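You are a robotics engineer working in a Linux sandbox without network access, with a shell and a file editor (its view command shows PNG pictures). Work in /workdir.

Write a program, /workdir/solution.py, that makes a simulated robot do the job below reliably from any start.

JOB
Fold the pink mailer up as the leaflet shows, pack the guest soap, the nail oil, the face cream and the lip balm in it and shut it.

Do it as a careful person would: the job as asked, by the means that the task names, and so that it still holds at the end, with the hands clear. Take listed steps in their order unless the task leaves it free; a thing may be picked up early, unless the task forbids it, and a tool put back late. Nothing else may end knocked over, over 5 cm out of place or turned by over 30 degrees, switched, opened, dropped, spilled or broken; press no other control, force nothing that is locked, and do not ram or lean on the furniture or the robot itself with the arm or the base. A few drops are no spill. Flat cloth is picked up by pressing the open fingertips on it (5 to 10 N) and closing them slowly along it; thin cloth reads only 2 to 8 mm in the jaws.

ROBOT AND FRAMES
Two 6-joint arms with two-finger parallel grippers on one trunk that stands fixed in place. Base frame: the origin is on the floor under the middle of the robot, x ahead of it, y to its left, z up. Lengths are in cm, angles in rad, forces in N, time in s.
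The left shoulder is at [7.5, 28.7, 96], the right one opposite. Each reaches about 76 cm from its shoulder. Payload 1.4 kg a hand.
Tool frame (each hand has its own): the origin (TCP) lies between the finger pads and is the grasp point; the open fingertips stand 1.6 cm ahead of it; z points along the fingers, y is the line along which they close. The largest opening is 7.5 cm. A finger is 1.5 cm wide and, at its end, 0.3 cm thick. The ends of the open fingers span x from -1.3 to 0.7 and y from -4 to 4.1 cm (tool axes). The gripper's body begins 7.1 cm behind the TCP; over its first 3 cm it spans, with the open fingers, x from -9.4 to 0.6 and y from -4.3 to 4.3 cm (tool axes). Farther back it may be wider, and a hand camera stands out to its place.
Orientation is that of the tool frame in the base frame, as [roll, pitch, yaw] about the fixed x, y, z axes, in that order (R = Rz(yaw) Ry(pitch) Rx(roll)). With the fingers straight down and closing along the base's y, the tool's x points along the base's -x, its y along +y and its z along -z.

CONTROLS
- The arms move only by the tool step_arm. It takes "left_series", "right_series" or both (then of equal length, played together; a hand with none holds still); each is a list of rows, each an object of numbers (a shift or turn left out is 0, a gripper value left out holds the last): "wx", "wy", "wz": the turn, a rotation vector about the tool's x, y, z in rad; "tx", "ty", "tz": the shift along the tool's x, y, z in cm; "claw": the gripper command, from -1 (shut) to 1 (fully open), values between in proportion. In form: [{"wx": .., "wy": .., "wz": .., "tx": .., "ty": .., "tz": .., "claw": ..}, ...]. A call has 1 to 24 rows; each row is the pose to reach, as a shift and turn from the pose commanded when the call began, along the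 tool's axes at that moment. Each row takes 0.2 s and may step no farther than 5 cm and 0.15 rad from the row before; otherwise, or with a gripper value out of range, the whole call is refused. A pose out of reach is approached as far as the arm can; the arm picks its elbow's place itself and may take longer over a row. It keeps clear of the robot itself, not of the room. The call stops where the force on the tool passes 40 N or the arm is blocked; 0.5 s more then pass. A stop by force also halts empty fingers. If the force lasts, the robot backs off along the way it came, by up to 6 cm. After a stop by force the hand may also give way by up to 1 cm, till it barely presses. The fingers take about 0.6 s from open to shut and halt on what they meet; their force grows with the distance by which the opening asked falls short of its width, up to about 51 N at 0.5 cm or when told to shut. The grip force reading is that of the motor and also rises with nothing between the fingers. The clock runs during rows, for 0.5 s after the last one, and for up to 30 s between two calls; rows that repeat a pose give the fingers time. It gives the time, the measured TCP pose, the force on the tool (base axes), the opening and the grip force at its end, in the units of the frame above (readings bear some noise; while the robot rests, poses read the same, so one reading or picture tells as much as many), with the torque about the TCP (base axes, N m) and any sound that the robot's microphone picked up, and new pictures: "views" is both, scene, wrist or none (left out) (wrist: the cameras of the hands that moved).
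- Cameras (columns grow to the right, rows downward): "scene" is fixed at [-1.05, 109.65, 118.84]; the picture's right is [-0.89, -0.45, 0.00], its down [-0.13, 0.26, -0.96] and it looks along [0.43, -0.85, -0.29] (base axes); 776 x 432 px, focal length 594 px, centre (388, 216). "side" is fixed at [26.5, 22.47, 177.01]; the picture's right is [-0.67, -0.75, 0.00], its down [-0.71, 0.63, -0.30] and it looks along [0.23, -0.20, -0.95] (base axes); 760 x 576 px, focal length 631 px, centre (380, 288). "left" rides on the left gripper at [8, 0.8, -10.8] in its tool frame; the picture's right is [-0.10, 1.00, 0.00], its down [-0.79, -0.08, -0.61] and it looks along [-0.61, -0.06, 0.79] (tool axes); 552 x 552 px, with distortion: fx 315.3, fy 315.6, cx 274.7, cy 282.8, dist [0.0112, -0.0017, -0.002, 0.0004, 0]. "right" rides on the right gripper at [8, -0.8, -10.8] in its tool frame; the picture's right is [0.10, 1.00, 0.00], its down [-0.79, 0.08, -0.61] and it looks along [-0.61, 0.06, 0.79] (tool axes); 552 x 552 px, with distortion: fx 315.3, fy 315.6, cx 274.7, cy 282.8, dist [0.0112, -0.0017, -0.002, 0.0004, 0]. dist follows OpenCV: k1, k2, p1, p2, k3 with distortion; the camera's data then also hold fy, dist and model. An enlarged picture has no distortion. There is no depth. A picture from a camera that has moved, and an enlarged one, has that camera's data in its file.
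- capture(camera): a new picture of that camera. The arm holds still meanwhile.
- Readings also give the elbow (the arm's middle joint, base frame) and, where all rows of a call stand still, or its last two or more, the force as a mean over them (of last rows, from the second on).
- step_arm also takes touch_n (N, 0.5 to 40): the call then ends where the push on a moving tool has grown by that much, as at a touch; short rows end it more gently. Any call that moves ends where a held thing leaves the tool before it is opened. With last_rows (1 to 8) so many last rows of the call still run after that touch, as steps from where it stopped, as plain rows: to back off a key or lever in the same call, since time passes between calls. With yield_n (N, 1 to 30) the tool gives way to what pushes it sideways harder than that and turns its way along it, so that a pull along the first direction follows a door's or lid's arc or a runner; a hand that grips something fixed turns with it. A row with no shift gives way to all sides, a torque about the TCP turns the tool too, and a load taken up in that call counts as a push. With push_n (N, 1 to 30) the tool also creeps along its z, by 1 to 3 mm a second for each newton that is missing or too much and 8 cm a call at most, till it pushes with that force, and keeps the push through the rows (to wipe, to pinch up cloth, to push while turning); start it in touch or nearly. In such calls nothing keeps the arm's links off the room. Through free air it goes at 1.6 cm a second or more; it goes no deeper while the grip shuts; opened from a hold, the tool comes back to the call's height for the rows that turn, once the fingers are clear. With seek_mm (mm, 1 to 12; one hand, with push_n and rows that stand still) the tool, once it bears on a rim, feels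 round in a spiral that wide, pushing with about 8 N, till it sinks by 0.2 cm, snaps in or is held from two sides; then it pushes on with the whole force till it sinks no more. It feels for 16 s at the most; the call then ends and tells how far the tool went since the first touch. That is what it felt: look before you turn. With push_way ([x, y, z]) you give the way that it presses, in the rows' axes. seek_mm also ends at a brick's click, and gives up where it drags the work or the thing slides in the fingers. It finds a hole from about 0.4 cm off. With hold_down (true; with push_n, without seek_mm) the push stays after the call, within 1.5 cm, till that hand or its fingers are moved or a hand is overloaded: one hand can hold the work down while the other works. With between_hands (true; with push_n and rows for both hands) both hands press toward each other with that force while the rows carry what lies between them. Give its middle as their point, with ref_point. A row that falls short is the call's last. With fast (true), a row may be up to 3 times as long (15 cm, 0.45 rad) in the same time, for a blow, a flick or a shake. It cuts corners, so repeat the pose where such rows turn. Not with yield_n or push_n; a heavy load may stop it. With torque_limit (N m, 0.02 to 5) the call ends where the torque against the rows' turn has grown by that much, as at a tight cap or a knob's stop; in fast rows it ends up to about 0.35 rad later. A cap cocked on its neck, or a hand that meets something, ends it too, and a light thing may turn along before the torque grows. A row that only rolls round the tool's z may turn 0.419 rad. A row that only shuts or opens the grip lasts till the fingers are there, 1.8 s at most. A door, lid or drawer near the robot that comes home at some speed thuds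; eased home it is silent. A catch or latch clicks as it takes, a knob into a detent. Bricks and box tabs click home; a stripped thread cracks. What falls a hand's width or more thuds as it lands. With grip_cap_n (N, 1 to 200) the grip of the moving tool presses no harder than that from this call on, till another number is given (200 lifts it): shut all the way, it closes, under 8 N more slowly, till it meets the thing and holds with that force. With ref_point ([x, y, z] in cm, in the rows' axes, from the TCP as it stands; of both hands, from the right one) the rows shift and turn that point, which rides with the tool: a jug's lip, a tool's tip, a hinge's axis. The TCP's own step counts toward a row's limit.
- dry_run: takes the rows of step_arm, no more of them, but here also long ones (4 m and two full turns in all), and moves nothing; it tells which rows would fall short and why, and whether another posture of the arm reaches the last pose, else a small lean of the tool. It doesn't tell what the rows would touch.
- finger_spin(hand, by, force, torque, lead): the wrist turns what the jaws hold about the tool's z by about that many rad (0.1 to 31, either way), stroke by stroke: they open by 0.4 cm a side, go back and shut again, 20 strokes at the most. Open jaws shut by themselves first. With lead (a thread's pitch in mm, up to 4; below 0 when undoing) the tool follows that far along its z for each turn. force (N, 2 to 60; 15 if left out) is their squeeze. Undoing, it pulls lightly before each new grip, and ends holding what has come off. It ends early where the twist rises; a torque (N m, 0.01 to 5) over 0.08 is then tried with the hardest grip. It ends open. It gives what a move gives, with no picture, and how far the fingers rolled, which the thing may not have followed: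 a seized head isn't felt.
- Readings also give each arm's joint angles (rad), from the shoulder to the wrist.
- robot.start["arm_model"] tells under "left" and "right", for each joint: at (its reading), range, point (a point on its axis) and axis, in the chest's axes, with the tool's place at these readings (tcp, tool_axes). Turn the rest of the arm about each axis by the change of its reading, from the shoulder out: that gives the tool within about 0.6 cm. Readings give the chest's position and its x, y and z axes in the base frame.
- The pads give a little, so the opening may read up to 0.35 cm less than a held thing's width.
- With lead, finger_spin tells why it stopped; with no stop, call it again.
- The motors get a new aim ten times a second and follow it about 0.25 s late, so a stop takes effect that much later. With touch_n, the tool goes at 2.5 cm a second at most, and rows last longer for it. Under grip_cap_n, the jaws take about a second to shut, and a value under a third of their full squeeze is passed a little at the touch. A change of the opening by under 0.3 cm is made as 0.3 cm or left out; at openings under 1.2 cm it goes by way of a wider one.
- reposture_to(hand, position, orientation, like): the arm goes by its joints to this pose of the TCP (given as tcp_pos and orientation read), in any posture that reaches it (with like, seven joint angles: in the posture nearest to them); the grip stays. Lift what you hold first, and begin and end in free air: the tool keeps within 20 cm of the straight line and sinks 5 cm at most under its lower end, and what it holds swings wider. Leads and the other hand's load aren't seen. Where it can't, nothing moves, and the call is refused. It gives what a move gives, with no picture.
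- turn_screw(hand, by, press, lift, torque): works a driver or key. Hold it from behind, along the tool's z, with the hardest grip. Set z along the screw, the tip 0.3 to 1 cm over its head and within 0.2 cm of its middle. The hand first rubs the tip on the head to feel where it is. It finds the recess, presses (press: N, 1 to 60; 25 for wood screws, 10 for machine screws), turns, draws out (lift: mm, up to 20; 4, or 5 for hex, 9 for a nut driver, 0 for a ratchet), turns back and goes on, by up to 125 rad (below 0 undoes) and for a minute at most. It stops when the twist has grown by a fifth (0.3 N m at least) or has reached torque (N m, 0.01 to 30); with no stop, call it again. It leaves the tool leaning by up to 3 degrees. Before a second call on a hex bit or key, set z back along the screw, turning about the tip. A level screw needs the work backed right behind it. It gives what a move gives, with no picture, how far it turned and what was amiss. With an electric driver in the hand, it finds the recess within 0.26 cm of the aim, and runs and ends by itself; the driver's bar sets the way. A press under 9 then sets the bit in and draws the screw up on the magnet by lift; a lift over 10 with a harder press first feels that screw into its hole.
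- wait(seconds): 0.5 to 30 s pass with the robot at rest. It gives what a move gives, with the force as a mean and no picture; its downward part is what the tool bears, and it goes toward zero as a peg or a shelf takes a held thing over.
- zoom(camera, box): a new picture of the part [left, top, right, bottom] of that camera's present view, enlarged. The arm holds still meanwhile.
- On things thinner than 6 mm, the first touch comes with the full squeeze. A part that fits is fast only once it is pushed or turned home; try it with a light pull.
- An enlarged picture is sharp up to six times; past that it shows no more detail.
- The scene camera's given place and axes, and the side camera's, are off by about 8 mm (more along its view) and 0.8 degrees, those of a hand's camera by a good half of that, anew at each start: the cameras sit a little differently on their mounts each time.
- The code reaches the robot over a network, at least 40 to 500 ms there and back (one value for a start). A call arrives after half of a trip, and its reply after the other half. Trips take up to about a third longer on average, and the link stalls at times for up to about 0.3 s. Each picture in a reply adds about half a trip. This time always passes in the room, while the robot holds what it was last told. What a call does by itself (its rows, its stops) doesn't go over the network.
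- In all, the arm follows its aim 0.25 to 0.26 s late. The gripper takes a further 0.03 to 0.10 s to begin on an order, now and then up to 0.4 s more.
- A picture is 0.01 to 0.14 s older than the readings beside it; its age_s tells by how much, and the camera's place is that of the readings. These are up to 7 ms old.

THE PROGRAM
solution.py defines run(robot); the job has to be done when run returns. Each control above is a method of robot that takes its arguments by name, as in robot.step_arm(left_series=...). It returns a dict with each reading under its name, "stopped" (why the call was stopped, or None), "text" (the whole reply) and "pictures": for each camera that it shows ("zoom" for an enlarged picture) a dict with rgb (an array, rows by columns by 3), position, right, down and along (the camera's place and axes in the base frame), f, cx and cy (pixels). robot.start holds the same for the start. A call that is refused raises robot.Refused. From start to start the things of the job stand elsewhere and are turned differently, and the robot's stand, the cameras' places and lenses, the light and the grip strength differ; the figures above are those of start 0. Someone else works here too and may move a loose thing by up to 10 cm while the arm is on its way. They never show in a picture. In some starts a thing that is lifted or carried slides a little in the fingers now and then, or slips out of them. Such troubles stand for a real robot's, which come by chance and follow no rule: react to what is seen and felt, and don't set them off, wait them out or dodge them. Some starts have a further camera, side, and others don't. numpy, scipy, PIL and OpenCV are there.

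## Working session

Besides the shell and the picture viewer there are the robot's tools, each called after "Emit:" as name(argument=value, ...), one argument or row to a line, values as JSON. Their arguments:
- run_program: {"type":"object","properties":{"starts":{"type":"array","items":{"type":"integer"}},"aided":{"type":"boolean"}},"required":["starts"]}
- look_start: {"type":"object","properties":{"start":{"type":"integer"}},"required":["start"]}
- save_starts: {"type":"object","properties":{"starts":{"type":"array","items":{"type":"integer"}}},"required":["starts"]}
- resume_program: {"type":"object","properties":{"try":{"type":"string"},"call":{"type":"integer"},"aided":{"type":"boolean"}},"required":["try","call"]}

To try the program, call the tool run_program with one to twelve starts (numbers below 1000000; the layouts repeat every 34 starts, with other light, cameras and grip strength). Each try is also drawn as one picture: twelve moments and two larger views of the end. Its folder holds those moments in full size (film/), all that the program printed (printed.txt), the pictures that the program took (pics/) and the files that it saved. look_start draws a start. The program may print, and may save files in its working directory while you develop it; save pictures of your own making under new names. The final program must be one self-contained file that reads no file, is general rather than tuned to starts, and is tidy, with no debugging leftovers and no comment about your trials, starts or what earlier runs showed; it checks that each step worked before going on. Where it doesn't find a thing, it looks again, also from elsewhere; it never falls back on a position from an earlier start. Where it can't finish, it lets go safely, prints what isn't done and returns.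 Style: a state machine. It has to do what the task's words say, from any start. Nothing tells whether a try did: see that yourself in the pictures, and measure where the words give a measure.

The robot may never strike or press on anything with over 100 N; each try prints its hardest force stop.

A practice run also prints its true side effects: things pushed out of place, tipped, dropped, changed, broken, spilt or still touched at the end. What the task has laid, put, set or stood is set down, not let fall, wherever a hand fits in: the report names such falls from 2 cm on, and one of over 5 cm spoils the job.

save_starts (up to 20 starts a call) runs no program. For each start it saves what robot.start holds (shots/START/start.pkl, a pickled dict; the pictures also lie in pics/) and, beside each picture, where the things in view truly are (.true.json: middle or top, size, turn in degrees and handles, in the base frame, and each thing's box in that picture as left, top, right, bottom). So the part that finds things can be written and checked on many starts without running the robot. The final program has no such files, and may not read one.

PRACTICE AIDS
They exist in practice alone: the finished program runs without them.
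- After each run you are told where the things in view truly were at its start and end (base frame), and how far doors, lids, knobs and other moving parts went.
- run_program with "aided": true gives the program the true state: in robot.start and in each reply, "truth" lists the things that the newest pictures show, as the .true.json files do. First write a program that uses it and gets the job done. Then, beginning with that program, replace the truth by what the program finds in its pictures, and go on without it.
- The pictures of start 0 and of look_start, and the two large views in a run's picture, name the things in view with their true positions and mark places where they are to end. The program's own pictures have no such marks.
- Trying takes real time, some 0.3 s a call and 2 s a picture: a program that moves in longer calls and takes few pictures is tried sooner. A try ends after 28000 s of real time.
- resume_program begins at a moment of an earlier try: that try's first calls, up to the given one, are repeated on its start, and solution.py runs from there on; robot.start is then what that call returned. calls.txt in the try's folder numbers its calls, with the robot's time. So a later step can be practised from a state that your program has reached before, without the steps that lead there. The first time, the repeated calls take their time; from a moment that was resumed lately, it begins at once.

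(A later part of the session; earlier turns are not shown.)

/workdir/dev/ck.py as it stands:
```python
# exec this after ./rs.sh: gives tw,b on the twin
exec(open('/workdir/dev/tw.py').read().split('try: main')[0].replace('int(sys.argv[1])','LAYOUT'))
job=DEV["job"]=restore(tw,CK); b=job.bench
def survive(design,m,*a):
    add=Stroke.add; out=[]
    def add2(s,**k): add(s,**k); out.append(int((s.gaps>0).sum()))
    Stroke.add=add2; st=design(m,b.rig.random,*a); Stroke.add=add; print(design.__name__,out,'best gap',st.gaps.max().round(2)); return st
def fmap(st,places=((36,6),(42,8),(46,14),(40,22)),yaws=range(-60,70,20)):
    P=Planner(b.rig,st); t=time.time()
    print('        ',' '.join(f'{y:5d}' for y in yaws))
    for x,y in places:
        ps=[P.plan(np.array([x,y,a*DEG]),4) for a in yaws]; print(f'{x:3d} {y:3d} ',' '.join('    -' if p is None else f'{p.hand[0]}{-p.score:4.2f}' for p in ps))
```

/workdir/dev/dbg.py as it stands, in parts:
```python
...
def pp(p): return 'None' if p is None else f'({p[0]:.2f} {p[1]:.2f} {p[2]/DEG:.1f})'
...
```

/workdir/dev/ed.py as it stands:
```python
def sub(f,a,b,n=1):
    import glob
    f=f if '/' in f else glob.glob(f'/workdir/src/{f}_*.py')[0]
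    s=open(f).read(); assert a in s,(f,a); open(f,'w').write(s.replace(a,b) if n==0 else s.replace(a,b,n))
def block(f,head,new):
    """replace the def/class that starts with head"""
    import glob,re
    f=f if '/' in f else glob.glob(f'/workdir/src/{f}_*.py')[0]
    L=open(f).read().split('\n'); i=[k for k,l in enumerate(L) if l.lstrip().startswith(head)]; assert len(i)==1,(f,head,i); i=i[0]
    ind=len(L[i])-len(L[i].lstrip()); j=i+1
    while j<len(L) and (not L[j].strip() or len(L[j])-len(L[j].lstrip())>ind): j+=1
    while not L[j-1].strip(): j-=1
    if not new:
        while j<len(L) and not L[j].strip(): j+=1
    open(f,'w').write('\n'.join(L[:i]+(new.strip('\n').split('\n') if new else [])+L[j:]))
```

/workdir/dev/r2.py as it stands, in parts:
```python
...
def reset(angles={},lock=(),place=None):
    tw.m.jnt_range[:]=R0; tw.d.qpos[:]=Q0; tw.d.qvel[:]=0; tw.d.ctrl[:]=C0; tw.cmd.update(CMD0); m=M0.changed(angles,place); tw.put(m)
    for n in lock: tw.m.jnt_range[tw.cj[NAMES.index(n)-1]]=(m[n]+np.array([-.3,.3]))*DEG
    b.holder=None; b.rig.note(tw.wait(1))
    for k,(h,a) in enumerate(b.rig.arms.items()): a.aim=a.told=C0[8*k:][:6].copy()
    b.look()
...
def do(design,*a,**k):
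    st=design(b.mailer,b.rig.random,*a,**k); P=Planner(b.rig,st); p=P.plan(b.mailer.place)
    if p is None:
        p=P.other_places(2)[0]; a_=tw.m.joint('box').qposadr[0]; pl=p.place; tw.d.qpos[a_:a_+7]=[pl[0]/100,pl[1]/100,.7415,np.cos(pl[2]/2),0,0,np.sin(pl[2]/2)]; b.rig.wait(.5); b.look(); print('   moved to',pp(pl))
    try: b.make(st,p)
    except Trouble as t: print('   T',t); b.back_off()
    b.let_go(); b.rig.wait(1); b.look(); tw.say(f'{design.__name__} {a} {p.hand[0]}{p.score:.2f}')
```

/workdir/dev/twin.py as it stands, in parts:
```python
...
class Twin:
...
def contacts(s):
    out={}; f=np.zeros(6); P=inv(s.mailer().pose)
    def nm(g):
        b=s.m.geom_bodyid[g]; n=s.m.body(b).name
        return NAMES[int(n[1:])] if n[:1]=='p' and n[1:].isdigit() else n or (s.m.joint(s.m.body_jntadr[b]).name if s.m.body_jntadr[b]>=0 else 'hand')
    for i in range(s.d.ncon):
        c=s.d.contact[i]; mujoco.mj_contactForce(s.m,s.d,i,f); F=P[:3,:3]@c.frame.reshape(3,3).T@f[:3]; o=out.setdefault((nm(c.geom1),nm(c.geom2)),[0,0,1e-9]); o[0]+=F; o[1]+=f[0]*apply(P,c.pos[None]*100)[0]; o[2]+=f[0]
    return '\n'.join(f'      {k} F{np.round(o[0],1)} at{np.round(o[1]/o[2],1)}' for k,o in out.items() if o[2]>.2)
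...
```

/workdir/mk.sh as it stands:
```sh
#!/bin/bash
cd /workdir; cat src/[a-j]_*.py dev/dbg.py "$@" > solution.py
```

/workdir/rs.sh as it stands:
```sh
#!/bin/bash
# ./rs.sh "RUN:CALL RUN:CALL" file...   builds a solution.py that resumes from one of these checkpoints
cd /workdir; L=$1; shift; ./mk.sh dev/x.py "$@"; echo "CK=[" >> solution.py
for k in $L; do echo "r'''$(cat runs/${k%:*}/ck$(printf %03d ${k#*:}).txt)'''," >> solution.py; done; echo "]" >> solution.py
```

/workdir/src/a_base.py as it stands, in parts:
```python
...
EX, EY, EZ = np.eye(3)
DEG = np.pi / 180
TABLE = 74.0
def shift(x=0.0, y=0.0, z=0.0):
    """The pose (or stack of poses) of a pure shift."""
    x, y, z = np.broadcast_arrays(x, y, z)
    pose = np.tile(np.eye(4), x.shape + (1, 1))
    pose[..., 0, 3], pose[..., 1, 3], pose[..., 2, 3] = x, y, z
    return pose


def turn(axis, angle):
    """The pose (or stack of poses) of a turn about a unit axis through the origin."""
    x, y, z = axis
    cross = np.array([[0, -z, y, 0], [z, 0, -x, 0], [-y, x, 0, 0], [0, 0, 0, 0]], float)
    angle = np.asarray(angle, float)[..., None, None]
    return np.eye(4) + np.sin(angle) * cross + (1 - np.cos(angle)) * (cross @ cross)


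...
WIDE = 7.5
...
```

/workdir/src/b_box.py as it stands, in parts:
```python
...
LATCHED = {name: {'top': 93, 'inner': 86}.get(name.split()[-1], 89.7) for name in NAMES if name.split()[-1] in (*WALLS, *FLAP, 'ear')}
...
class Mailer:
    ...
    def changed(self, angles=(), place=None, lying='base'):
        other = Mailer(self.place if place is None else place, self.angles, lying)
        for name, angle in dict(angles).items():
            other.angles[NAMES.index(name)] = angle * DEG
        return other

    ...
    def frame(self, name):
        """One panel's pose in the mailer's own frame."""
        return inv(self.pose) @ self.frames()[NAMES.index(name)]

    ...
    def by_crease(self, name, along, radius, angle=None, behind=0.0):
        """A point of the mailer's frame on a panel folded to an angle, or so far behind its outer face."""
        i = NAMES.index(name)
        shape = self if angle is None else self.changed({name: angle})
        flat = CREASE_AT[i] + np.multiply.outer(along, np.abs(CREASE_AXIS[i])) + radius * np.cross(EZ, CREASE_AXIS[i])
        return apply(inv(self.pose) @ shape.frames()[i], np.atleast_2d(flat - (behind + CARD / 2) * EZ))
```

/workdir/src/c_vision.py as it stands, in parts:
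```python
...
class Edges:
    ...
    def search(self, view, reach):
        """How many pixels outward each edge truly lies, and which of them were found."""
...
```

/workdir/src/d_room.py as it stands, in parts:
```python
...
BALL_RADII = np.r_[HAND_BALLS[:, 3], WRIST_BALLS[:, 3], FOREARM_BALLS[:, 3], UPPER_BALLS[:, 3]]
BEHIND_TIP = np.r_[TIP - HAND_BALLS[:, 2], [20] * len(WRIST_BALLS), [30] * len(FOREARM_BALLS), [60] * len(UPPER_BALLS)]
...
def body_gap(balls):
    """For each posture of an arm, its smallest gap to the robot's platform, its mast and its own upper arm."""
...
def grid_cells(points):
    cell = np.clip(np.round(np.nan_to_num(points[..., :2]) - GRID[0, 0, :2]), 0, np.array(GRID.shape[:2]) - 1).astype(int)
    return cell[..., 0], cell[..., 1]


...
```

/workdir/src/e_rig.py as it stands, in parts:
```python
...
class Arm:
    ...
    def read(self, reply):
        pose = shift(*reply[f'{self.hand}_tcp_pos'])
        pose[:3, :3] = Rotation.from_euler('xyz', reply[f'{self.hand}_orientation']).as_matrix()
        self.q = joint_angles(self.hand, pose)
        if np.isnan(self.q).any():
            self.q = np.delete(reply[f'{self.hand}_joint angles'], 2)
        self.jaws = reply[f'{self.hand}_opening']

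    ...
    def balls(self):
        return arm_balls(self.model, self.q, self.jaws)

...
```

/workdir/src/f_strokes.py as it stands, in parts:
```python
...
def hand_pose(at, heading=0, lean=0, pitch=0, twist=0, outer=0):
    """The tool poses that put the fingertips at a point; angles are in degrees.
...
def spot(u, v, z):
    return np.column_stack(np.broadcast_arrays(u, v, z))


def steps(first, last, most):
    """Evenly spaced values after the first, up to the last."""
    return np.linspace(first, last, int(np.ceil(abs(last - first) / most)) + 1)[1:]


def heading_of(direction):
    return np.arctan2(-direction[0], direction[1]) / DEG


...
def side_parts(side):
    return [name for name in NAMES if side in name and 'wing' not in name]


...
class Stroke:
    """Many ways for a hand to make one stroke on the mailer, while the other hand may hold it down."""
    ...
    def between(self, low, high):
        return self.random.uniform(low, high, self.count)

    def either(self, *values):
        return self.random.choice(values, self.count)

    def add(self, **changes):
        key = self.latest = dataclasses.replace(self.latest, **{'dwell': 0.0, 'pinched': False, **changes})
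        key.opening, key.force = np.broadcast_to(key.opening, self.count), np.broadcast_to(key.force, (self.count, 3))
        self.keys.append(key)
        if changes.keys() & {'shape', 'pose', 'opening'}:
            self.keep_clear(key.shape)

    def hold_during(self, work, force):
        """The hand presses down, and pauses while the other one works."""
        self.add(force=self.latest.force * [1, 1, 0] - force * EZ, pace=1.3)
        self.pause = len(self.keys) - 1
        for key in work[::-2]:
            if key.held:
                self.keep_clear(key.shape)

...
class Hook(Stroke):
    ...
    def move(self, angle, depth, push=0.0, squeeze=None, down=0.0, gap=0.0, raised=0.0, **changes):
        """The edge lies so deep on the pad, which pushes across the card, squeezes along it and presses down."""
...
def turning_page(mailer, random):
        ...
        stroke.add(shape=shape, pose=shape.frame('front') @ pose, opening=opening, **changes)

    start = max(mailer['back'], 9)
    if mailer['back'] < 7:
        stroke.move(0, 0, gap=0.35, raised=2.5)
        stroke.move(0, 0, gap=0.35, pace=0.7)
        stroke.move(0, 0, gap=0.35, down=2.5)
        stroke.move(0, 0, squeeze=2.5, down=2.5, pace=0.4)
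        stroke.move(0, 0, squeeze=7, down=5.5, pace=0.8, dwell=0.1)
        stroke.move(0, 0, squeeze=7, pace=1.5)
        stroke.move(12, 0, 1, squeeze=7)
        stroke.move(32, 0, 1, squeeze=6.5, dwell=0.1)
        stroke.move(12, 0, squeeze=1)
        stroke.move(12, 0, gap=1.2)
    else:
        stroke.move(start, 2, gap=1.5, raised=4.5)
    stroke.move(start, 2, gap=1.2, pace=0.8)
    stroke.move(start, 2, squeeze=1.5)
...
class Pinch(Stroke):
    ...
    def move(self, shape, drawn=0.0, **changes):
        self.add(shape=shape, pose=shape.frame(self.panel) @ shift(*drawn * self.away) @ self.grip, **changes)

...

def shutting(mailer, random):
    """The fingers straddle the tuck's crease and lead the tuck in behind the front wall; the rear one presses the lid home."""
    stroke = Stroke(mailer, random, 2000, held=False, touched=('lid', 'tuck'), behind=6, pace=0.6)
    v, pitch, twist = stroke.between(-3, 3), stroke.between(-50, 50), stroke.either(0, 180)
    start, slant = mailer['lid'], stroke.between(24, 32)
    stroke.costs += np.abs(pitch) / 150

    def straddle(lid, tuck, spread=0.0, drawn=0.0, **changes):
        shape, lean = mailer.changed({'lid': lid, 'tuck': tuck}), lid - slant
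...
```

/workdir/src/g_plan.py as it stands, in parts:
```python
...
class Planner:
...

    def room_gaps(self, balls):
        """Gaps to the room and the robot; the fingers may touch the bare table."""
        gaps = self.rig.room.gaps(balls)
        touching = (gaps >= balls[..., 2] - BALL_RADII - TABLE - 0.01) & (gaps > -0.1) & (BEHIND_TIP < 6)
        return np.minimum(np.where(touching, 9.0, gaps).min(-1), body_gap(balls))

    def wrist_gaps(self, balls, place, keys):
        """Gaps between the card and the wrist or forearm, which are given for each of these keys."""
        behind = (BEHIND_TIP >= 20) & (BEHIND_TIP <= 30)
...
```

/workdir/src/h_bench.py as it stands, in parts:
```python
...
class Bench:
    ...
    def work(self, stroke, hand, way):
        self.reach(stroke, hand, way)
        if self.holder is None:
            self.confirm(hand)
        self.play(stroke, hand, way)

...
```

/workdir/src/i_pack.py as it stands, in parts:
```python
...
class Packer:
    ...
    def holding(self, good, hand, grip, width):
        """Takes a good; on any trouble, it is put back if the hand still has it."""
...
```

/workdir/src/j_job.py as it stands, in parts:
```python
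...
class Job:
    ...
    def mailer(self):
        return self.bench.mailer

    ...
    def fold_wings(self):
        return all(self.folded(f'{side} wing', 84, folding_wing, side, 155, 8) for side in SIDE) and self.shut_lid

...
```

```bash
cd /workdir && cat > /tmp/e.py <<'EOF'
exec(open('/workdir/dev/ed.py').read())
sub('f','''        stroke.move(0, 0, squeeze=7, down=5.5, pace=0.8, dwell=0.1)
''','''        stroke.move(0, 0, squeeze=7, down=5.5, pace=0.8)
        stroke.move(0, 0, squeeze=7, down=1.8, pace=0.25, dwell=0.1)
''')
block('g','def room_gaps','''
    def room_gaps(self, balls):
        """Gaps to the room and the robot; the fingers may touch the bare table, but not at its edge."""
        gaps, heights = self.rig.room.gaps(balls), balls[..., 2] - BALL_RADII - TABLE
        touching = (gaps >= heights - 0.01) & (gaps > -0.1) & (BEHIND_TIP < 6)
        at_edge = (np.abs(self.rig.room.depth[grid_cells(balls)]) < 2) & (heights < 0.15)
        return np.minimum(np.select([at_edge, touching], [-1.0, 9.0], gaps).min(-1), body_gap(balls))
''')
block('f','def shutting','''
def holding_ridge(work):
    """Both fingertips press on the top of a side."""
    stroke = Stroke(work.mailer, work.random, 3000, touched=side_parts('left') + side_parts('right'), behind=2.5, pace=0.7)
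    s, u, twist = stroke.either(-1, 1), stroke.between(-1, 1), stroke.either(0, 180)
    pitch, opening = s * stroke.between(0, 32), stroke.between(4, 7)
    for height in (3, 0):
        stroke.add(pose=hand_pose(spot(u, 9.3 * s, 6 + height), 90, 0, pitch, twist), opening=opening)
    stroke.hold_during(work.keys, 17)
    stroke.add(force=0.0)
    stroke.add(pose=stroke.keys[0].pose)
    return stroke


def shutting(mailer, random):
    """The fingers straddle the tuck's crease and lead the tuck in behind the front wall; the rear one presses the lid home.

    If the lid leans forward already, the push on the tuck would slide the box, which the other hand then holds.
    """
    stroke = Stroke(mailer, random, 2000, held=mailer['lid'] > 30, touched=('lid', 'tuck'), behind=6, pace=0.6)
    stroke.holding = lambda: holding_ridge(stroke)
    v, pitch, twist = stroke.between(-3, 3), stroke.between(-35, 35), stroke.either(0, 180)
    start, slant = mailer['lid'], stroke.between(24, 32)
    stroke.costs += np.abs(pitch) / 80

    def straddle(lid, tuck, spread=0.0, drawn=0.0, **changes):
        shape, lean = mailer.changed({'lid': lid, 'tuck': tuck}), lid - slant
        tip, normal = shape.by_crease('tuck', v, 3.3), shape.frame('lid')[:3, 2]
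        opening = spread + (shape.by_crease('lid', v, 0) - tip) @ normal / (spot(np.cos(lean * DEG), 0, np.sin(lean * DEG)) @ normal)
        stroke.add(shape=shape, pose=shift(z=drawn) @ hand_pose(tip, heading_of(-EX), lean, pitch, twist, opening / 2), opening=opening, **changes)

    def press(lid, lean, opening, drawn=0.0, **changes):
        shape = mailer.changed({'lid': lid, 'tuck': 180 - lid})
        pose = hand_pose(shape.by_crease('lid', v, 8.3), heading_of(-EX), lean, pitch, twist, -opening / 2)
        stroke.add(shape=shape, pose=shift(z=drawn) @ pose, opening=opening, **changes)

    straddle(start, mailer['tuck'], 1.5, 3.5)
    straddle(start, mailer['tuck'], 1.5)
    for tuck, spread, force in ((90, 1.2, -3.5 * EZ), (115, 0.8, EX - 4.5 * EZ), (120, 0, -5 * EZ)):
        straddle(start, tuck, spread, force=turn(EY, -start * DEG)[:3, :3] @ force, steered=True)
    for now in steps(start, max(start + 2, 68), 18):
        straddle(now, 120, -0.3 * now / 68, force=-np.interp(now, [15, 45], [4.5, 2.2]) * EZ, pace=0.7, steered=False)
    press(78, 25, 4.2, force=-2.5 * EZ, pace=0.5)
    press(90, 0, 5.0, force=-4 * EZ, dwell=0.1, held=False)
    press(90, 0, 5.0, force=-12 * EZ, dwell=3)
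    press(90, 0, 5.0, force=0.0, pace=1.0)
    press(90, 0, 5.0, 5)
    return stroke
''')
EOF
python /tmp/e.py; ./rs.sh 054_start4:265; grep -A8 -m1 "^-- shutting" runs/054_start0/log.txt runs/053_*/log.txt -h | cut -c1-200; cat > /tmp/a.py <<'EOF'
exec(open('/workdir/dev/r2.py').read())
A={**LATCHED,'tuck':52,'left wing':87,'right wing':87,'lid':2}
reset(A,list(LATCHED),[38,8,.1]); st=survive(shutting,b.mailer); fmap(st,yaws=range(-100,140,20)); do(shutting)
A.update(lid=53,tuck=50)
reset(A,list(LATCHED),[38,8,.1]); st=survive(shutting,b.mailer); print((st.holding().gaps>.3).sum()); fmap(st,yaws=range(-100,140,20)); do(shutting)
EOF
timeout 550 python /tmp/a.py
```

```text
-- shutting
   plan left -0.58 [5.8,-2.7,17.6] up[4,6,7] cam[-3,8,-5] call 705
     confirm 708 l (-0.20 -0.15 0.2) agree 582>592 sh0.96 true (0.20 -0.03 0.4)
      . 710 l err [0.3 0.3 0.3] F [-0.  -2.9 -7.7] jaw 4.93 
      . 711 l err [0.3 0.5 0. ] F [ -0.5  -2.  -14.1] jaw 4.9 
      . 713 l err [ 0.3 -0.   0.1] F [-0.3 -0.6 -1.2] jaw 4.93 
  LOOK 717 1992s n2 sh0.90 cpu2 (36.04 6.84 16.1)  lid=55 tuck=45 lw=105 rw=112 
       err (-0.10 0.07 0.2) tuck=-3 lw=16 rw=22
-- shutting
--
-- shutting
    carry to (35.38 10.63 31.0) call 743
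     confirm 746 l (0.16 0.02 0.1) agree 643>643 sh0.78 true (0.08 0.01 0.1)
      . 747 l err [-0.1 -0.1 -0.1] F [0.2 0.2 0.4] jaw 0.23 
      . 748 l err [-0.2 -0.1 -0.2] F [0.3 0.2 0.7] jaw 0.23 
      . 749 l err [-0.  -0.2  0. ] F [ 0.2 -0.1 -0.4] jaw 3.52 
      . 750 l err [ 0.   0.2 -0.4] F [-0.4  0.   1.2] jaw 3.52 
       -> (35.38 10.63 31.0)
  LOOK 754 1592s n2 sh0.89 cpu1 (34.97 10.51 30.8)  tuck=57 lw=88 rw=91 
shutting [2000, 2000, 2000, 1995, 1989, 1989, 1989, 1989, 1943, 1943, 1943, 1943, 1943, 1943] best gap 1.27
          -100   -80   -60   -40   -20     0    20    40    60    80   100   120
 36   6  l0.33     - r0.53 r0.27 r0.41     - l0.36 l0.20 l0.06     -     - r0.42
 42   8  l0.31     - r0.40 r0.39     -     -     - l0.27 l0.13 l0.16     -     -
 46  14  l0.24 l0.43     -     -     -     -     - l0.42 l0.20 l0.09 l0.67 l0.84
 40  22  l0.10 l0.26 l0.90     -     -     -     - l0.47 l0.19 l0.07 l0.08     -
   moved to (35.10 2.04 12.3)
   T the left hand has lost the card
  27.6 shutting () l-0.42 (31.86 5.51 14.8) tilt 3 front=89 back=89 lid=12 tuck=109 lfe=90 lbe=90 lo=90 lt=93 li=86 lw=82 rfe=90 rbe=90 ro=90 rt=93 ri=86 rw=83
shutting [2000, 2000, 2000, 1998, 1991, 1948, 1948, 1948, 1948, 1948, 1948] best gap 1.27
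1548
          -100   -80   -60   -40   -20     0    20    40    60    80   100   120
 36   6      -     -     -     - r1.42     -     -     -     -     -     -     -
 42   8  l0.88     -     - l1.78 r0.60 r0.71 r1.01     -     -     -     - r1.49
 46  14  l0.32     - l1.75 l1.61 r0.67 r0.67 r0.60     -     -     -     -     -
 40  22      -     -     - l1.81 r0.75 r0.76     -     -     -     -     - r1.51
   T the right hand has lost the card
  58.0 shutting () r-0.68 (43.41 8.00 5.9) tilt 0 front=89 back=89 lid=57 tuck=39 lfe=90 lbe=90 lo=90 lt=93 li=86 lw=89 rfe=90 rbe=90 ro=89 rt=93 ri=86 rw=89
```

```bash
cd /workdir && cat >> dev/r2.py <<'EOF'
def trace2(names,every=.6,cont=True,when=lambda m,c:bool(c)):
    tick=Twin.tick; nxt=[0]
    def t(s):
        tick(s)
        if s.d.time>=nxt[0]:
            nxt[0]=s.d.time+every; m=s.mailer(); c=[re.sub(r"[ ']+",' ',l).replace('( ','(').replace(' )',')').replace(' , ',',') for l in s.contacts().split('\n') if re.search(r'f-?1',l)]
            if when(m,c): print(f'{s.d.time:.1f}',pp(m.place),*(f'{m[n]:.0f}' for n in names),*(c if cont else []))
    Twin.tick=t; return lambda: setattr(Twin,'tick',tick)
EOF
cat > /tmp/a.py <<'EOF'
exec(open('/workdir/dev/r2.py').read())
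A={**LATCHED,'tuck':52,'left wing':87,'right wing':87,'lid':2}
reset(A,list(LATCHED),[36,6,.35]); trace2(['lid','tuck']); log=print; do(shutting)
EOF
timeout 550 python /tmp/a.py | cut -c1-200
```

```text
   plan left -0.36 [5.0,0.1,18.4] up[3,5,8] cam[-2,9,-4] call 265
11.3 (36.00 6.00 20.1) 2 51  (leftf-1,tuck) F[ 0.2 -0. -1.1] at[ 2.3 0.5 19.3]
11.9 (36.00 6.00 20.1) 4 80  (leftf-1,tuck) F[ 0.8 0.8 -3. ] at[ 1.7 0.6 17.3]
12.5 (36.00 6.00 20.1) 5 91  (leftf-1,tuck) F[ 0.9 0.6 -3.3] at[ 1.5 0.6 16.5]
      . 268 l err [-0.6  0.  -0.4] F [ 1.2  0.4 -2.2] jaw 4.99 
13.1 (36.02 6.01 20.1) 6 107  (leftf-1,tuck) F[ 0.9 0.5 -3.9] at[ 2.6 0.6 15.8]
      . 269 l err [ 0.2  0.  -0.2] F [ 0.9  0.1 -4. ] jaw 4.32 
13.7 (36.04 6.02 20.1) 6 116  (leftf-1,tuck) F[ 0.7 0.4 -3.9] at[ 3.1 0.6 15.3]
14.3 (36.00 6.00 20.1) 3 123  (lid,leftf1) F[ 2.7 -0. 1.8] at[ 5.6 0.6 13.6]  (leftf-1,tuck) F[ 2.9 0.1 -2.2] at[ 2.4 0.6 14.9]
      . 270 l err [-0.1  0.  -0.4] F [ 0.5  0.4 -3.9] jaw 3.4 
14.9 (36.00 6.00 20.1) 7 123  (lid,leftf1) F[ 3. -0.1 1.8] at[ 4.9 0.6 13.5]  (leftf-1,tuck) F[ 3. 0.5 -2. ] at[ 1.7 0.6 14.6]
15.5 (36.00 6.00 20.1) 17 124  (lid,leftf1) F[ 3.6 -0.3 1.7] at[ 3.6 0.6 13.3]  (leftf-1,tuck) F[ 3.1 0.3 -1.6] at[ 0.3 0.6 13.8]
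16.1 (36.00 6.00 20.1) 25 125  (leftf-1,tuck) F[ 0.8 0. -3.2] at[-0.7 0.6 12.9]
16.7 (36.00 6.00 20.1) 25 131  (lid,leftf1) F[4.1 0.8 1.1] at[ 2.3 0.6 13.2]  (leftf-1,tuck) F[ 1.7 -0.5 -4.2] at[-0.8 0.6 12.4]
17.4 (35.99 6.00 20.0) 25 137  (lid,leftf1) F[5.3 0.7 6.3] at[ 0.6 2.2 16. ]  (leftf-1,tuck) F[ 2.4 -2.4 -2.7] at[-0.8 0.5 11.9]
18.0 (35.97 5.99 20.0) 25 150  (lid,leftf1) F[ 6.7 2. 10.7] at[-0. 2.2 16.3]  (leftf-1,tuck) F[ 3.1 -2.5 -1.8] at[-0.4 0.4 11.9]
18.6 (35.95 5.97 20.0) 25 162  (lid,leftf1) F[ 7.9 2.9 17.1] at[-0.7 2.2 16.5]  (leftf-1,tuck) F[ 3.3 -2.8 -0.5] at[ 0.1 0.4 12.2]
19.2 (35.97 5.98 20.0) 25 153  (lid,leftf1) F[ 8.4 5.5 16.1] at[-0.1 2.2 16.2]  (leftf-1,tuck) F[ 2.7 -0.7 -2.3] at[-0.1 0.2 11.5]
19.8 (35.98 5.97 20.0) 25 152  (lid,leftf1) F[ 7.6 4.3 15.8] at[ 0.2 2.2 16.2]  (leftf-1,tuck) F[ 2. -1.8 -0.8] at[-0. 0.2 11.4]
20.5 (35.99 5.97 20.0) 25 145  (lid,leftf1) F[ 7.7 4.9 15.9] at[ 0.8 2.2 15.9]  (leftf-1,tuck) F[ 1.5 -1.5 -0. ] at[-0.2 0. 10.8]
21.1 (36.00 5.96 20.0) 25 135  (lid,leftf1) F[ 4.6 6.5 19.7] at[ 1.1 2.2 15.8]  (leftf-1,tuck) F[ 1.6 -1.6 0.3] at[-0.8 -1. 10.9]
21.7 (36.04 5.90 20.4) 25 119  (lid,leftf1) F[ 8.2 9.6 13.9] at[ 1.3 2.4 15.8]  (leftf-1,tuck) F[7.3 5.1 8. ] at[-2. -1.7 11.7]
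22.3 (35.96 5.78 21.0) 24 122  (lid,leftf1) F[ 7.9 3.4 20.3] at[ 3.7 -0.4 10.7]  (leftf-1,tuck) F[ 5. -3.4 4.4] at[-1.8 -1.8 11.6]
      . 272 l err [ 6.2 -1.3  3.9] F [ -5.5  -6.6 -15. ] jaw 5.08 
   T the left hand has lost the card
22.9 (35.96 5.77 21.0) 25 123  (lid,leftf1) F[ 6.5 2.5 11.4] at[ 3.7 -0.5 10.5]  (leftf-1,tuck) F[ 2.8 -1. 1.4] at[-1.8 -1.8 11.5]
23.6 (35.83 5.73 21.4) 19 118  (lid,leftf1) F[ 1.9 0.4 -0.3] at[ 4.1 -0.5 10.7]  (leftf-1,tuck) F[ 1.5 0.3 -0.6] at[-1.6 -1.9 12.5]
24.2 (35.69 5.75 21.6) 15 112  (lid,leftf1) F[ 0.9 -0. -0.5] at[ 4.2 -0.5 11.2]
24.8 (34.02 6.71 22.7) 12 107  (lid,leftf1) F[ 2.2 0.6 -0.1] at[ 3.5 -0.2 16.4]  (leftf-1,tuck) F[2.2 0.6 0.4] at[-1.6 -1.6 16. ]
25.4 (32.77 7.97 22.7) 12 107  (lid,leftf1) F[ 2.2 -0.7 0. ] at[ 3.5 0.6 19.1]  (leftf-1,tuck) F[ 2.2 -0.7 0.5] at[-1.6 2.1 18.4]
26.0 (32.66 8.08 22.7) 12 107  (lid,leftf1) F[ 2.2 0.7 -0. ] at[ 3.5 -0.1 19.2]  (leftf-1,tuck) F[2.2 0.6 0.5] at[-1.6 -1.6 18.8]
26.7 (32.66 8.08 22.7) 12 107  (lid,leftf1) F[ 2.2 -0.7 0.1] at[ 3.5 0.5 19.3]  (leftf-1,tuck) F[ 2.2 -0.7 0.5] at[-1.6 2.1 18.6]
  26.9 shutting () l-0.36 (32.66 8.08 22.7) tilt 3 front=89 back=89 lid=12 tuck=107 lfe=90 lbe=90 lo=90 lt=93 li=86 lw=83 rfe=90 rbe=90 ro=90 rt=93 ri=86 rw=83
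```

```bash
cd /workdir && cat > /tmp/a.py <<'EOF'
exec(open('/workdir/dev/r2.py').read().replace("r'f-?1'","r'wing|forearm|wrist'"))
A={**LATCHED,'tuck':52,'left wing':87,'right wing':87,'lid':2}
reset(A,list(LATCHED),[36,6,.35]); trace2(['lid','tuck','left wing','right wing']); do(shutting)
EOF
timeout 550 python /tmp/a.py | cut -c1-280 | head -5; grep -h -B2 -m1 "^-- shutting" runs/054_start0/log.txt runs/053_*/log.txt | cut -c1-200; grep -n "range" dev/twin.py | cut -c1-260 | head -5
```

```text
16.1 (36.00 6.00 20.1) 25 125 82 82  (left wing,left inner) F[ 0.7 0.6 -3.9] at[4.1 8.5 5.9]  (right wing,right inner) F[ 0.7 -0.6 -3.9] at[ 4.1 -8.5 5.9]
16.7 (36.00 6.00 20.1) 25 131 82 82  (left wing,left inner) F[ 0.1 1.2 -11.3] at[4. 8.5 6.1]  (right wing,right inner) F[ 0.1 -1.2 -11.3] at[ 4. -8.5 6.1]
17.4 (35.99 6.00 20.0) 25 137 82 82  (left wing,left inner) F[ 0.7 2.8 -22.7] at[3.9 8.5 6.3]  (right wing,right inner) F[ 0.7 -2.8 -22.7] at[ 3.9 -8.5 6.3]
18.0 (35.97 5.99 20.0) 25 150 83 83  (left top,left wing) F[ 0.1 -0.2 0.2] at[2.8 8.6 6.7]  (left wing,left inner) F[ 1.9 2.1 -31.6] at[3.6 8.5 6.6]  (right top,right wing) F[0.1 0.2 0.2] at[ 2.8 -8.6 6.7]  (right wing,right inner) F[ 1.9 -2.1 -31.6] at[ 3.6 -8.5 6.6]
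18.6 (35.95 5.97 20.0) 25 162 83 83  (left top,left wing) F[ 0. -1. 0.6] at[2.5 8.6 7.1]  (left wing,left inner) F[ 4.7 2.5 -43.9] at[3.4 8.5 7. ]  (right top,right wing) F[0. 1. 0.6] at[ 2.5 -8.6 7.1]  (right wing,right inner) F[ 4.7 -2.5 -43.9] at[ 3.4 -8.5 7. ]
  LOOK 705 1958s n2 sh0.95 cpu2 (34.90 6.45 14.0)  tuck=59 lw=88 rw=90 
       err (0.19 -0.05 0.0) 
-- shutting
--
  LOOK 743 1567s n2 sh0.92 cpu2 (42.53 18.70 -1.0)  tuck=58 lw=87 rw=91 
       err (0.05 -0.04 -0.4) 
-- shutting
17:        fing=''.join(f'<body gravcomp="1"><joint name="{h}f{sg}" type="slide" axis="0 {sg} 0" damping="150" armature=".5"/>'+''.join(G(f'type="mesh" mesh="f{sg}{k}"',.02) for k in range(3))+'</body>' for sg in (1,-1))
22:        act+=''.join(f'<position joint="{h}{j}" kp="{KP[j]}"/>' for j in range(6))+''.join(f'<position joint="{h}f{sg}" kp="20000" forcerange="-50 50"/>' for sg in (1,-1))
37:        j=f'<joint name="c{i}" axis="{_v(CREASE_AXIS[i])}" stiffness="{L}" damping="{L*.1}" armature="2e-5" range="{PAR["neg"]*DEG} {(120 if "inner" in n or "top" in n else 136 if n in WALLS else 178)*DEG}"/>' if i else '<freejoint name="box"/>'
38:        return f'<body name="p{i}" pos="{_v(CREASE_AT[i]-CREASE_AT[max(PARENT[i],0)])}">{j}{g}'+''.join(panel(k) for k in range(len(NAMES)) if PARENT[k]==i)+'</body>'
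54:        s.qa={h:m.joint(h+'0').qposadr[0] for h in SIDE}; s.ca=m.joint('c1').qposadr[0]; s.ci=np.array([m.joint(f'c{i}').qposadr[0] for i in range(1,17)]); s.cj=[m.joint(f'c{i}').id for i in range(1,17)]; s.k0=m.jnt_stiffness[s.cj]/PAR['K']*np.r_[[PAR['My']
```

```bash
cd /workdir && sed -i "s/self.folded(f'{side} wing', 84,/self.folded(f'{side} wing', 89,/" src/j_job.py && cat > /tmp/a.py <<'EOF'
exec(open('/workdir/dev/r2.py').read())
A={**LATCHED,'tuck':60,'left wing':95,'right wing':95,'lid':2}
reset(A,list(LATCHED),[36,6,.35]); u=trace2(['lid','tuck'],.8,when=lambda m,c:c and 20<m['lid']<89); do(shutting); u()
A.update(lid=53,tuck=58)
reset(A,list(LATCHED),[42,8,.1]); u=trace2(['lid','tuck'],.6,when=lambda m,c:'tuck' in str(c)); log=print; do(shutting)
EOF
timeout 550 python /tmp/a.py | cut -c1-230
```

```text
16.1 (36.00 6.00 20.0) 26 126  (lid,leftf1) F[ 4.4 -0.3 2.1] at[ 2.5 2.1 12.8]  (leftf-1,tuck) F[ 3.8 0.3 -0.3] at[-0.9 2.1 12.7]
16.9 (36.00 6.00 20.0) 40 126  (lid,leftf1) F[ 4.8 -0.4 2.5] at[ 0.9 2.1 11.9]  (leftf-1,tuck) F[3.7 0.3 1. ] at[-2.3 2.1 11.1]
17.7 (36.00 6.00 20.0) 52 127  (lid,leftf1) F[ 4.4 -0.2 3.5] at[-0.5 2.1 10.8]  (leftf-1,tuck) F[3.3 0.2 2. ] at[-3.4 2.2 9.3]
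18.5 (36.00 6.00 20.1) 66 127  (lid,leftf1) F[ 3.8 -0.3 5.1] at[-1.5 2.2 9.2]  (leftf-1,tuck) F[2.5 0.2 3.4] at[-3.8 2.2 7.1]
19.4 (36.02 6.03 19.6) 73 105  (lid,leftf1) F[ 3.6 -0.4 4. ] at[-1.9 2.2 8.3]  (leftf-1,tuck) F[ 2.5 -0.1 2.4] at[-5. 2.1 6.2]
20.2 (35.99 6.04 19.6) 75 99  (lid,leftf1) F[ 1.2 -0.2 1.9] at[-1.9 2.2 8.1]
21.0 (35.99 6.04 19.6) 79 96  (lid,leftf1) F[ 0.2 -0.2 1.6] at[-1.9 2.2 7.5]
21.8 (35.99 6.04 19.6) 86 92  (lid,leftf1) F[ 0.8 -0.4 2. ] at[-2.1 2.2 6.5]
  30.7 shutting () l-0.35 (35.91 6.10 19.6) tilt 0 front=89 back=90 lid=92 tuck=86 lfe=90 lbe=90 lo=89 lt=93 li=86 lw=89 rfe=90 rbe=90 ro=89 rt=93 ri=86 rw=89
   plan right -0.39 [-4.1,-2.7,12.6] up[-5,-2,9] cam[1,-10,-2] hold [0.9,9.3,6.3] up[0,5,9] cam[0,-9,5] call 276
      . 278 l err [-0.2  0.2 -0.3] F [  0.1   0.1 -16.1] jaw 6.13 
41.9 (42.00 7.99 5.7) 54 75  (left top,leftf1) F[ 0.3 -1. 4.4] at[-2.5 9.3 6.1]  (left top,leftf-1) F[ 0.3 3. 12.6] at[4. 9.3 6.1]  (rightf1,tuck) F[ 2.1 -0.6 -1. ] at[-5.7 -3.2 10.5]
42.5 (42.00 7.99 5.7) 55 90  (left top,leftf1) F[ 0.5 -1. 4.3] at[-2.5 9.3 6.1]  (left top,leftf-1) F[ 0.5 3.1 12.7] at[4. 9.3 6.1]  (rightf1,tuck) F[ 2.7 -0.6 -1.2] at[-5.2 -3.2 9.6]
      . 280 r err [-0.1  0.  -0.3] F [ 2.4 -0.2 -1.5] jaw 5.02 
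43.1 (42.01 7.99 5.8) 53 106  (left top,leftf1) F[ 0.7 -1. 3.9] at[-2.3 9.3 6.1]  (left top,leftf-1) F[ 1. 3.1 12.9] at[4.1 9.3 6.1]  (rightf1,tuck) F[ 3.6 -0.9 -1.2] at[-4.2 -3.2 9.5]
43.7 (43.30 7.49 13.4) 54 103  (left top,leftf-1) F[ 1.1 2.5 17.1] at[4.1 9.3 6.1]  (rightf1,tuck) F[ 2.3 0.7 -1. ] at[-4.4 -2.1 9.6]
      . 281 r err [ 1.  -1.2 -0.1] F [ 1.7  1.  -0.3] jaw 4.35 
44.3 (43.45 7.44 14.3) 60 100  (left top,leftf-1) F[-0.8 1.6 17.1] at[4.1 9.3 6.1]  (rightf1,tuck) F[3.7 0.1 1.7] at[-4.7 -2. 9. ]  (lid,rightf-1) F[ 3.1 -1.9 2.5] at[-1.9 -3.7 10.5]
      . 282 r err [ 1.1 -2.1 -0.6] F [ 0.8  2.1 -1.2] jaw 3.43 
44.9 (43.43 7.47 14.0) 64 95  (left outer,leftf-1) F[-0.9 0.8 16. ] at[4.1 9.5 6. ]  (rightf1,tuck) F[6.4 0.6 0.6] at[-5.1 -2. 8.5]  (lid,rightf-1) F[ 6.4 -1.6 2.3] at[-2.4 -3.6 10.1]
45.5 (43.43 7.47 14.0) 65 93  (left outer,leftf-1) F[-1.9 3.5 16.6] at[4.1 9.5 6. ]  (rightf1,tuck) F[ 4.2 4.9 -3.2] at[-5.2 -1.9 8.2]
      . 283 r err [-0.1 -0.6 -0.6] F [-0.7  0.4 -1.1] jaw 4.21 
      . 284 l err [0.1 0.1 0. ] F [-0.1 -0.5 -0.7] jaw 6.13 
      . 286 r err [ 0.5 -0.5  0.6] F [-0.4  1.1 -5.7] jaw 5.0 
      . 287 r err [ 0.5 -0.5  0.3] F [ -0.5   0.9 -12.8] jaw 5.0 
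62.3 (44.19 7.73 8.9) 61 45  (rightf-1,tuck) F[-0.2 -0.1 -0.1] at[-4.3 -2.8 11.3]
      . 289 r err [ 0.6 -0.3  0.2] F [-0.8  0.5 -0.3] jaw 5.0 
62.9 (44.19 7.73 8.9) 61 45  (rightf-1,tuck) F[-0.2 -0.1 -0.1] at[-4.3 -2.8 11.3]
  63.4 shutting () r-0.39 (44.19 7.73 8.9) tilt 2 front=90 back=90 lid=61 tuck=45 lfe=90 lbe=90 lo=90 lt=93 li=86 lw=94 rfe=90 rbe=90 ro=89 rt=93 ri=86 rw=94
```

```bash
cd /workdir && cat > /tmp/e.py <<'EOF'
exec(open('/workdir/dev/ed.py').read())
block('f','def holding_ridge','''
def backing(work):
    """Both fingertips stand behind the back wall."""
    stroke = Stroke(work.mailer, work.random, 3000, touched=('back', 'lid'), behind=2.5, opening=WIDE, pace=0.7)
    lean, pitch, twist = stroke.between(-25, 25), stroke.between(5, 70), stroke.either(0, 180)
    for gap, raised in ((2.5, 3), (1.2, 0), (0.1, 0)):
        at = spot(5.83 + gap + 0.6 * np.cos(pitch * DEG), 0, 4.7 - np.abs(lean) / 16 + raised)
        stroke.add(pose=hand_pose(at, 0, lean, pitch, twist))
    stroke.hold_during(work.keys, 0)
    stroke.add(pose=stroke.keys[0].pose)
    return stroke
''')
sub('f','holding_ridge(stroke)','backing(stroke)')
sub('f','which the other hand then holds.','so the other hand backs it.')
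sub('f','v, pitch, twist = stroke.between(-3, 3), stroke.between(-35, 35)','v, pitch, twist = stroke.between(-2, 2), stroke.between(-35, 35)')
EOF
python /tmp/e.py; ./rs.sh 054_start4:265; cat > /tmp/a.py <<'EOF'
exec(open('/workdir/dev/r2.py').read())
A={**LATCHED,'tuck':58,'left wing':95,'right wing':95,'lid':53}
reset(A,list(LATCHED),[42,8,.1]); st=survive(shutting,b.mailer); print((st.holding().gaps>.3).sum()); fmap(st,yaws=range(-100,140,20)); survive(taking_front,b.mailer)
u=trace2(['lid','tuck'],.8,when=lambda m,c:'tuck' in str(c)); do(shutting)
EOF
timeout 550 python /tmp/a.py | cut -c1-230
```

```text
shutting [2000, 2000, 2000, 2000, 2000, 1942, 1942, 1942, 1942, 1942, 1942] best gap 1.22
2527
          -100   -80   -60   -40   -20     0    20    40    60    80   100   120
 36   6  l0.01 l0.01 l0.01 l0.02 l1.51     - r0.35 r0.01 r0.01 r0.01 r0.01 r0.08
 42   8  l0.01 l0.01 l0.01 l0.01     -     - r0.35 r0.01 r0.01 r0.13 r0.16 r0.20
 46  14  l0.01 l0.01 l0.01     -     -     - r0.88     -     - r0.72 r0.40 r0.38
 40  22  l0.01 l0.01 l0.01 l1.03     -     -     -     -     -     -     - r0.59
taking_front [1, 0, 0] best gap -0.02
   moved to (35.64 6.77 24.7)
10.5 (35.63 6.75 24.6) 52 68  (back,leftf-1) F[1.2 0.6 0.1] at[ 5.9 -3.4 5.4]  (rightf1,tuck) F[ 1.7 -0.2 -0.9] at[-5.8 -2.3 11.1]
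11.3 (35.63 6.75 24.6) 54 88  (back,leftf1) F[ 1. -0.1 0. ] at[5.9 3.8 2.4]  (back,leftf-1) F[ 1.9 0.3 -0. ] at[ 5.9 -3.4 5.4]  (rightf1,tuck) F[ 2.6 -0.2 -1.1] at[-5.2 -2.3 9.7]
12.1 (35.63 6.74 24.6) 52 116  (back,leftf1) F[ 0.4 -0. -0.1] at[5.9 3.8 2.4]  (back,leftf-1) F[ 3.6 0.3 -0.2] at[ 6. -3.4 5.4]  (rightf1,tuck) F[ 3.7 -0. -1.3] at[-3.4 -2.4 9.7]
12.9 (35.64 6.75 24.6) 54 120  (back,leftf-1) F[ 2.4 -0.3 0.1] at[ 6.1 -3.6 5.4]  (rightf1,tuck) F[3.3 0.5 0.8] at[-3.1 -2.3 9.6]  (lid,rightf-1) F[0.3 0. 3.3] at[-0.1 -2.4 11.1]
13.7 (35.66 6.76 24.6) 60 120  (back,leftf-1) F[ 1.6 -1.1 -1.3] at[ 6.2 -3.5 5.4]  (rightf1,tuck) F[ 3.7 -0.5 2.7] at[-3.2 -1.8 8.9]  (lid,rightf-1) F[ 1.2 -0.2 5.4] at[-0.4 -2.4 10.6]
14.5 (35.71 6.78 25.0) 74 112  (rightf1,tuck) F[ 3.8 -0.6 3.2] at[-4.7 -2.4 6.1]  (lid,rightf-1) F[ 4.4 -0.2 3.8] at[-2.2 -1.8 8.3]
  31.9 shutting () r-0.17 (35.95 6.92 25.4) tilt 0 front=89 back=90 lid=92 tuck=86 lfe=90 lbe=90 lo=89 lt=93 li=86 lw=89 rfe=90 rbe=90 ro=89 rt=93 ri=86 rw=89
```

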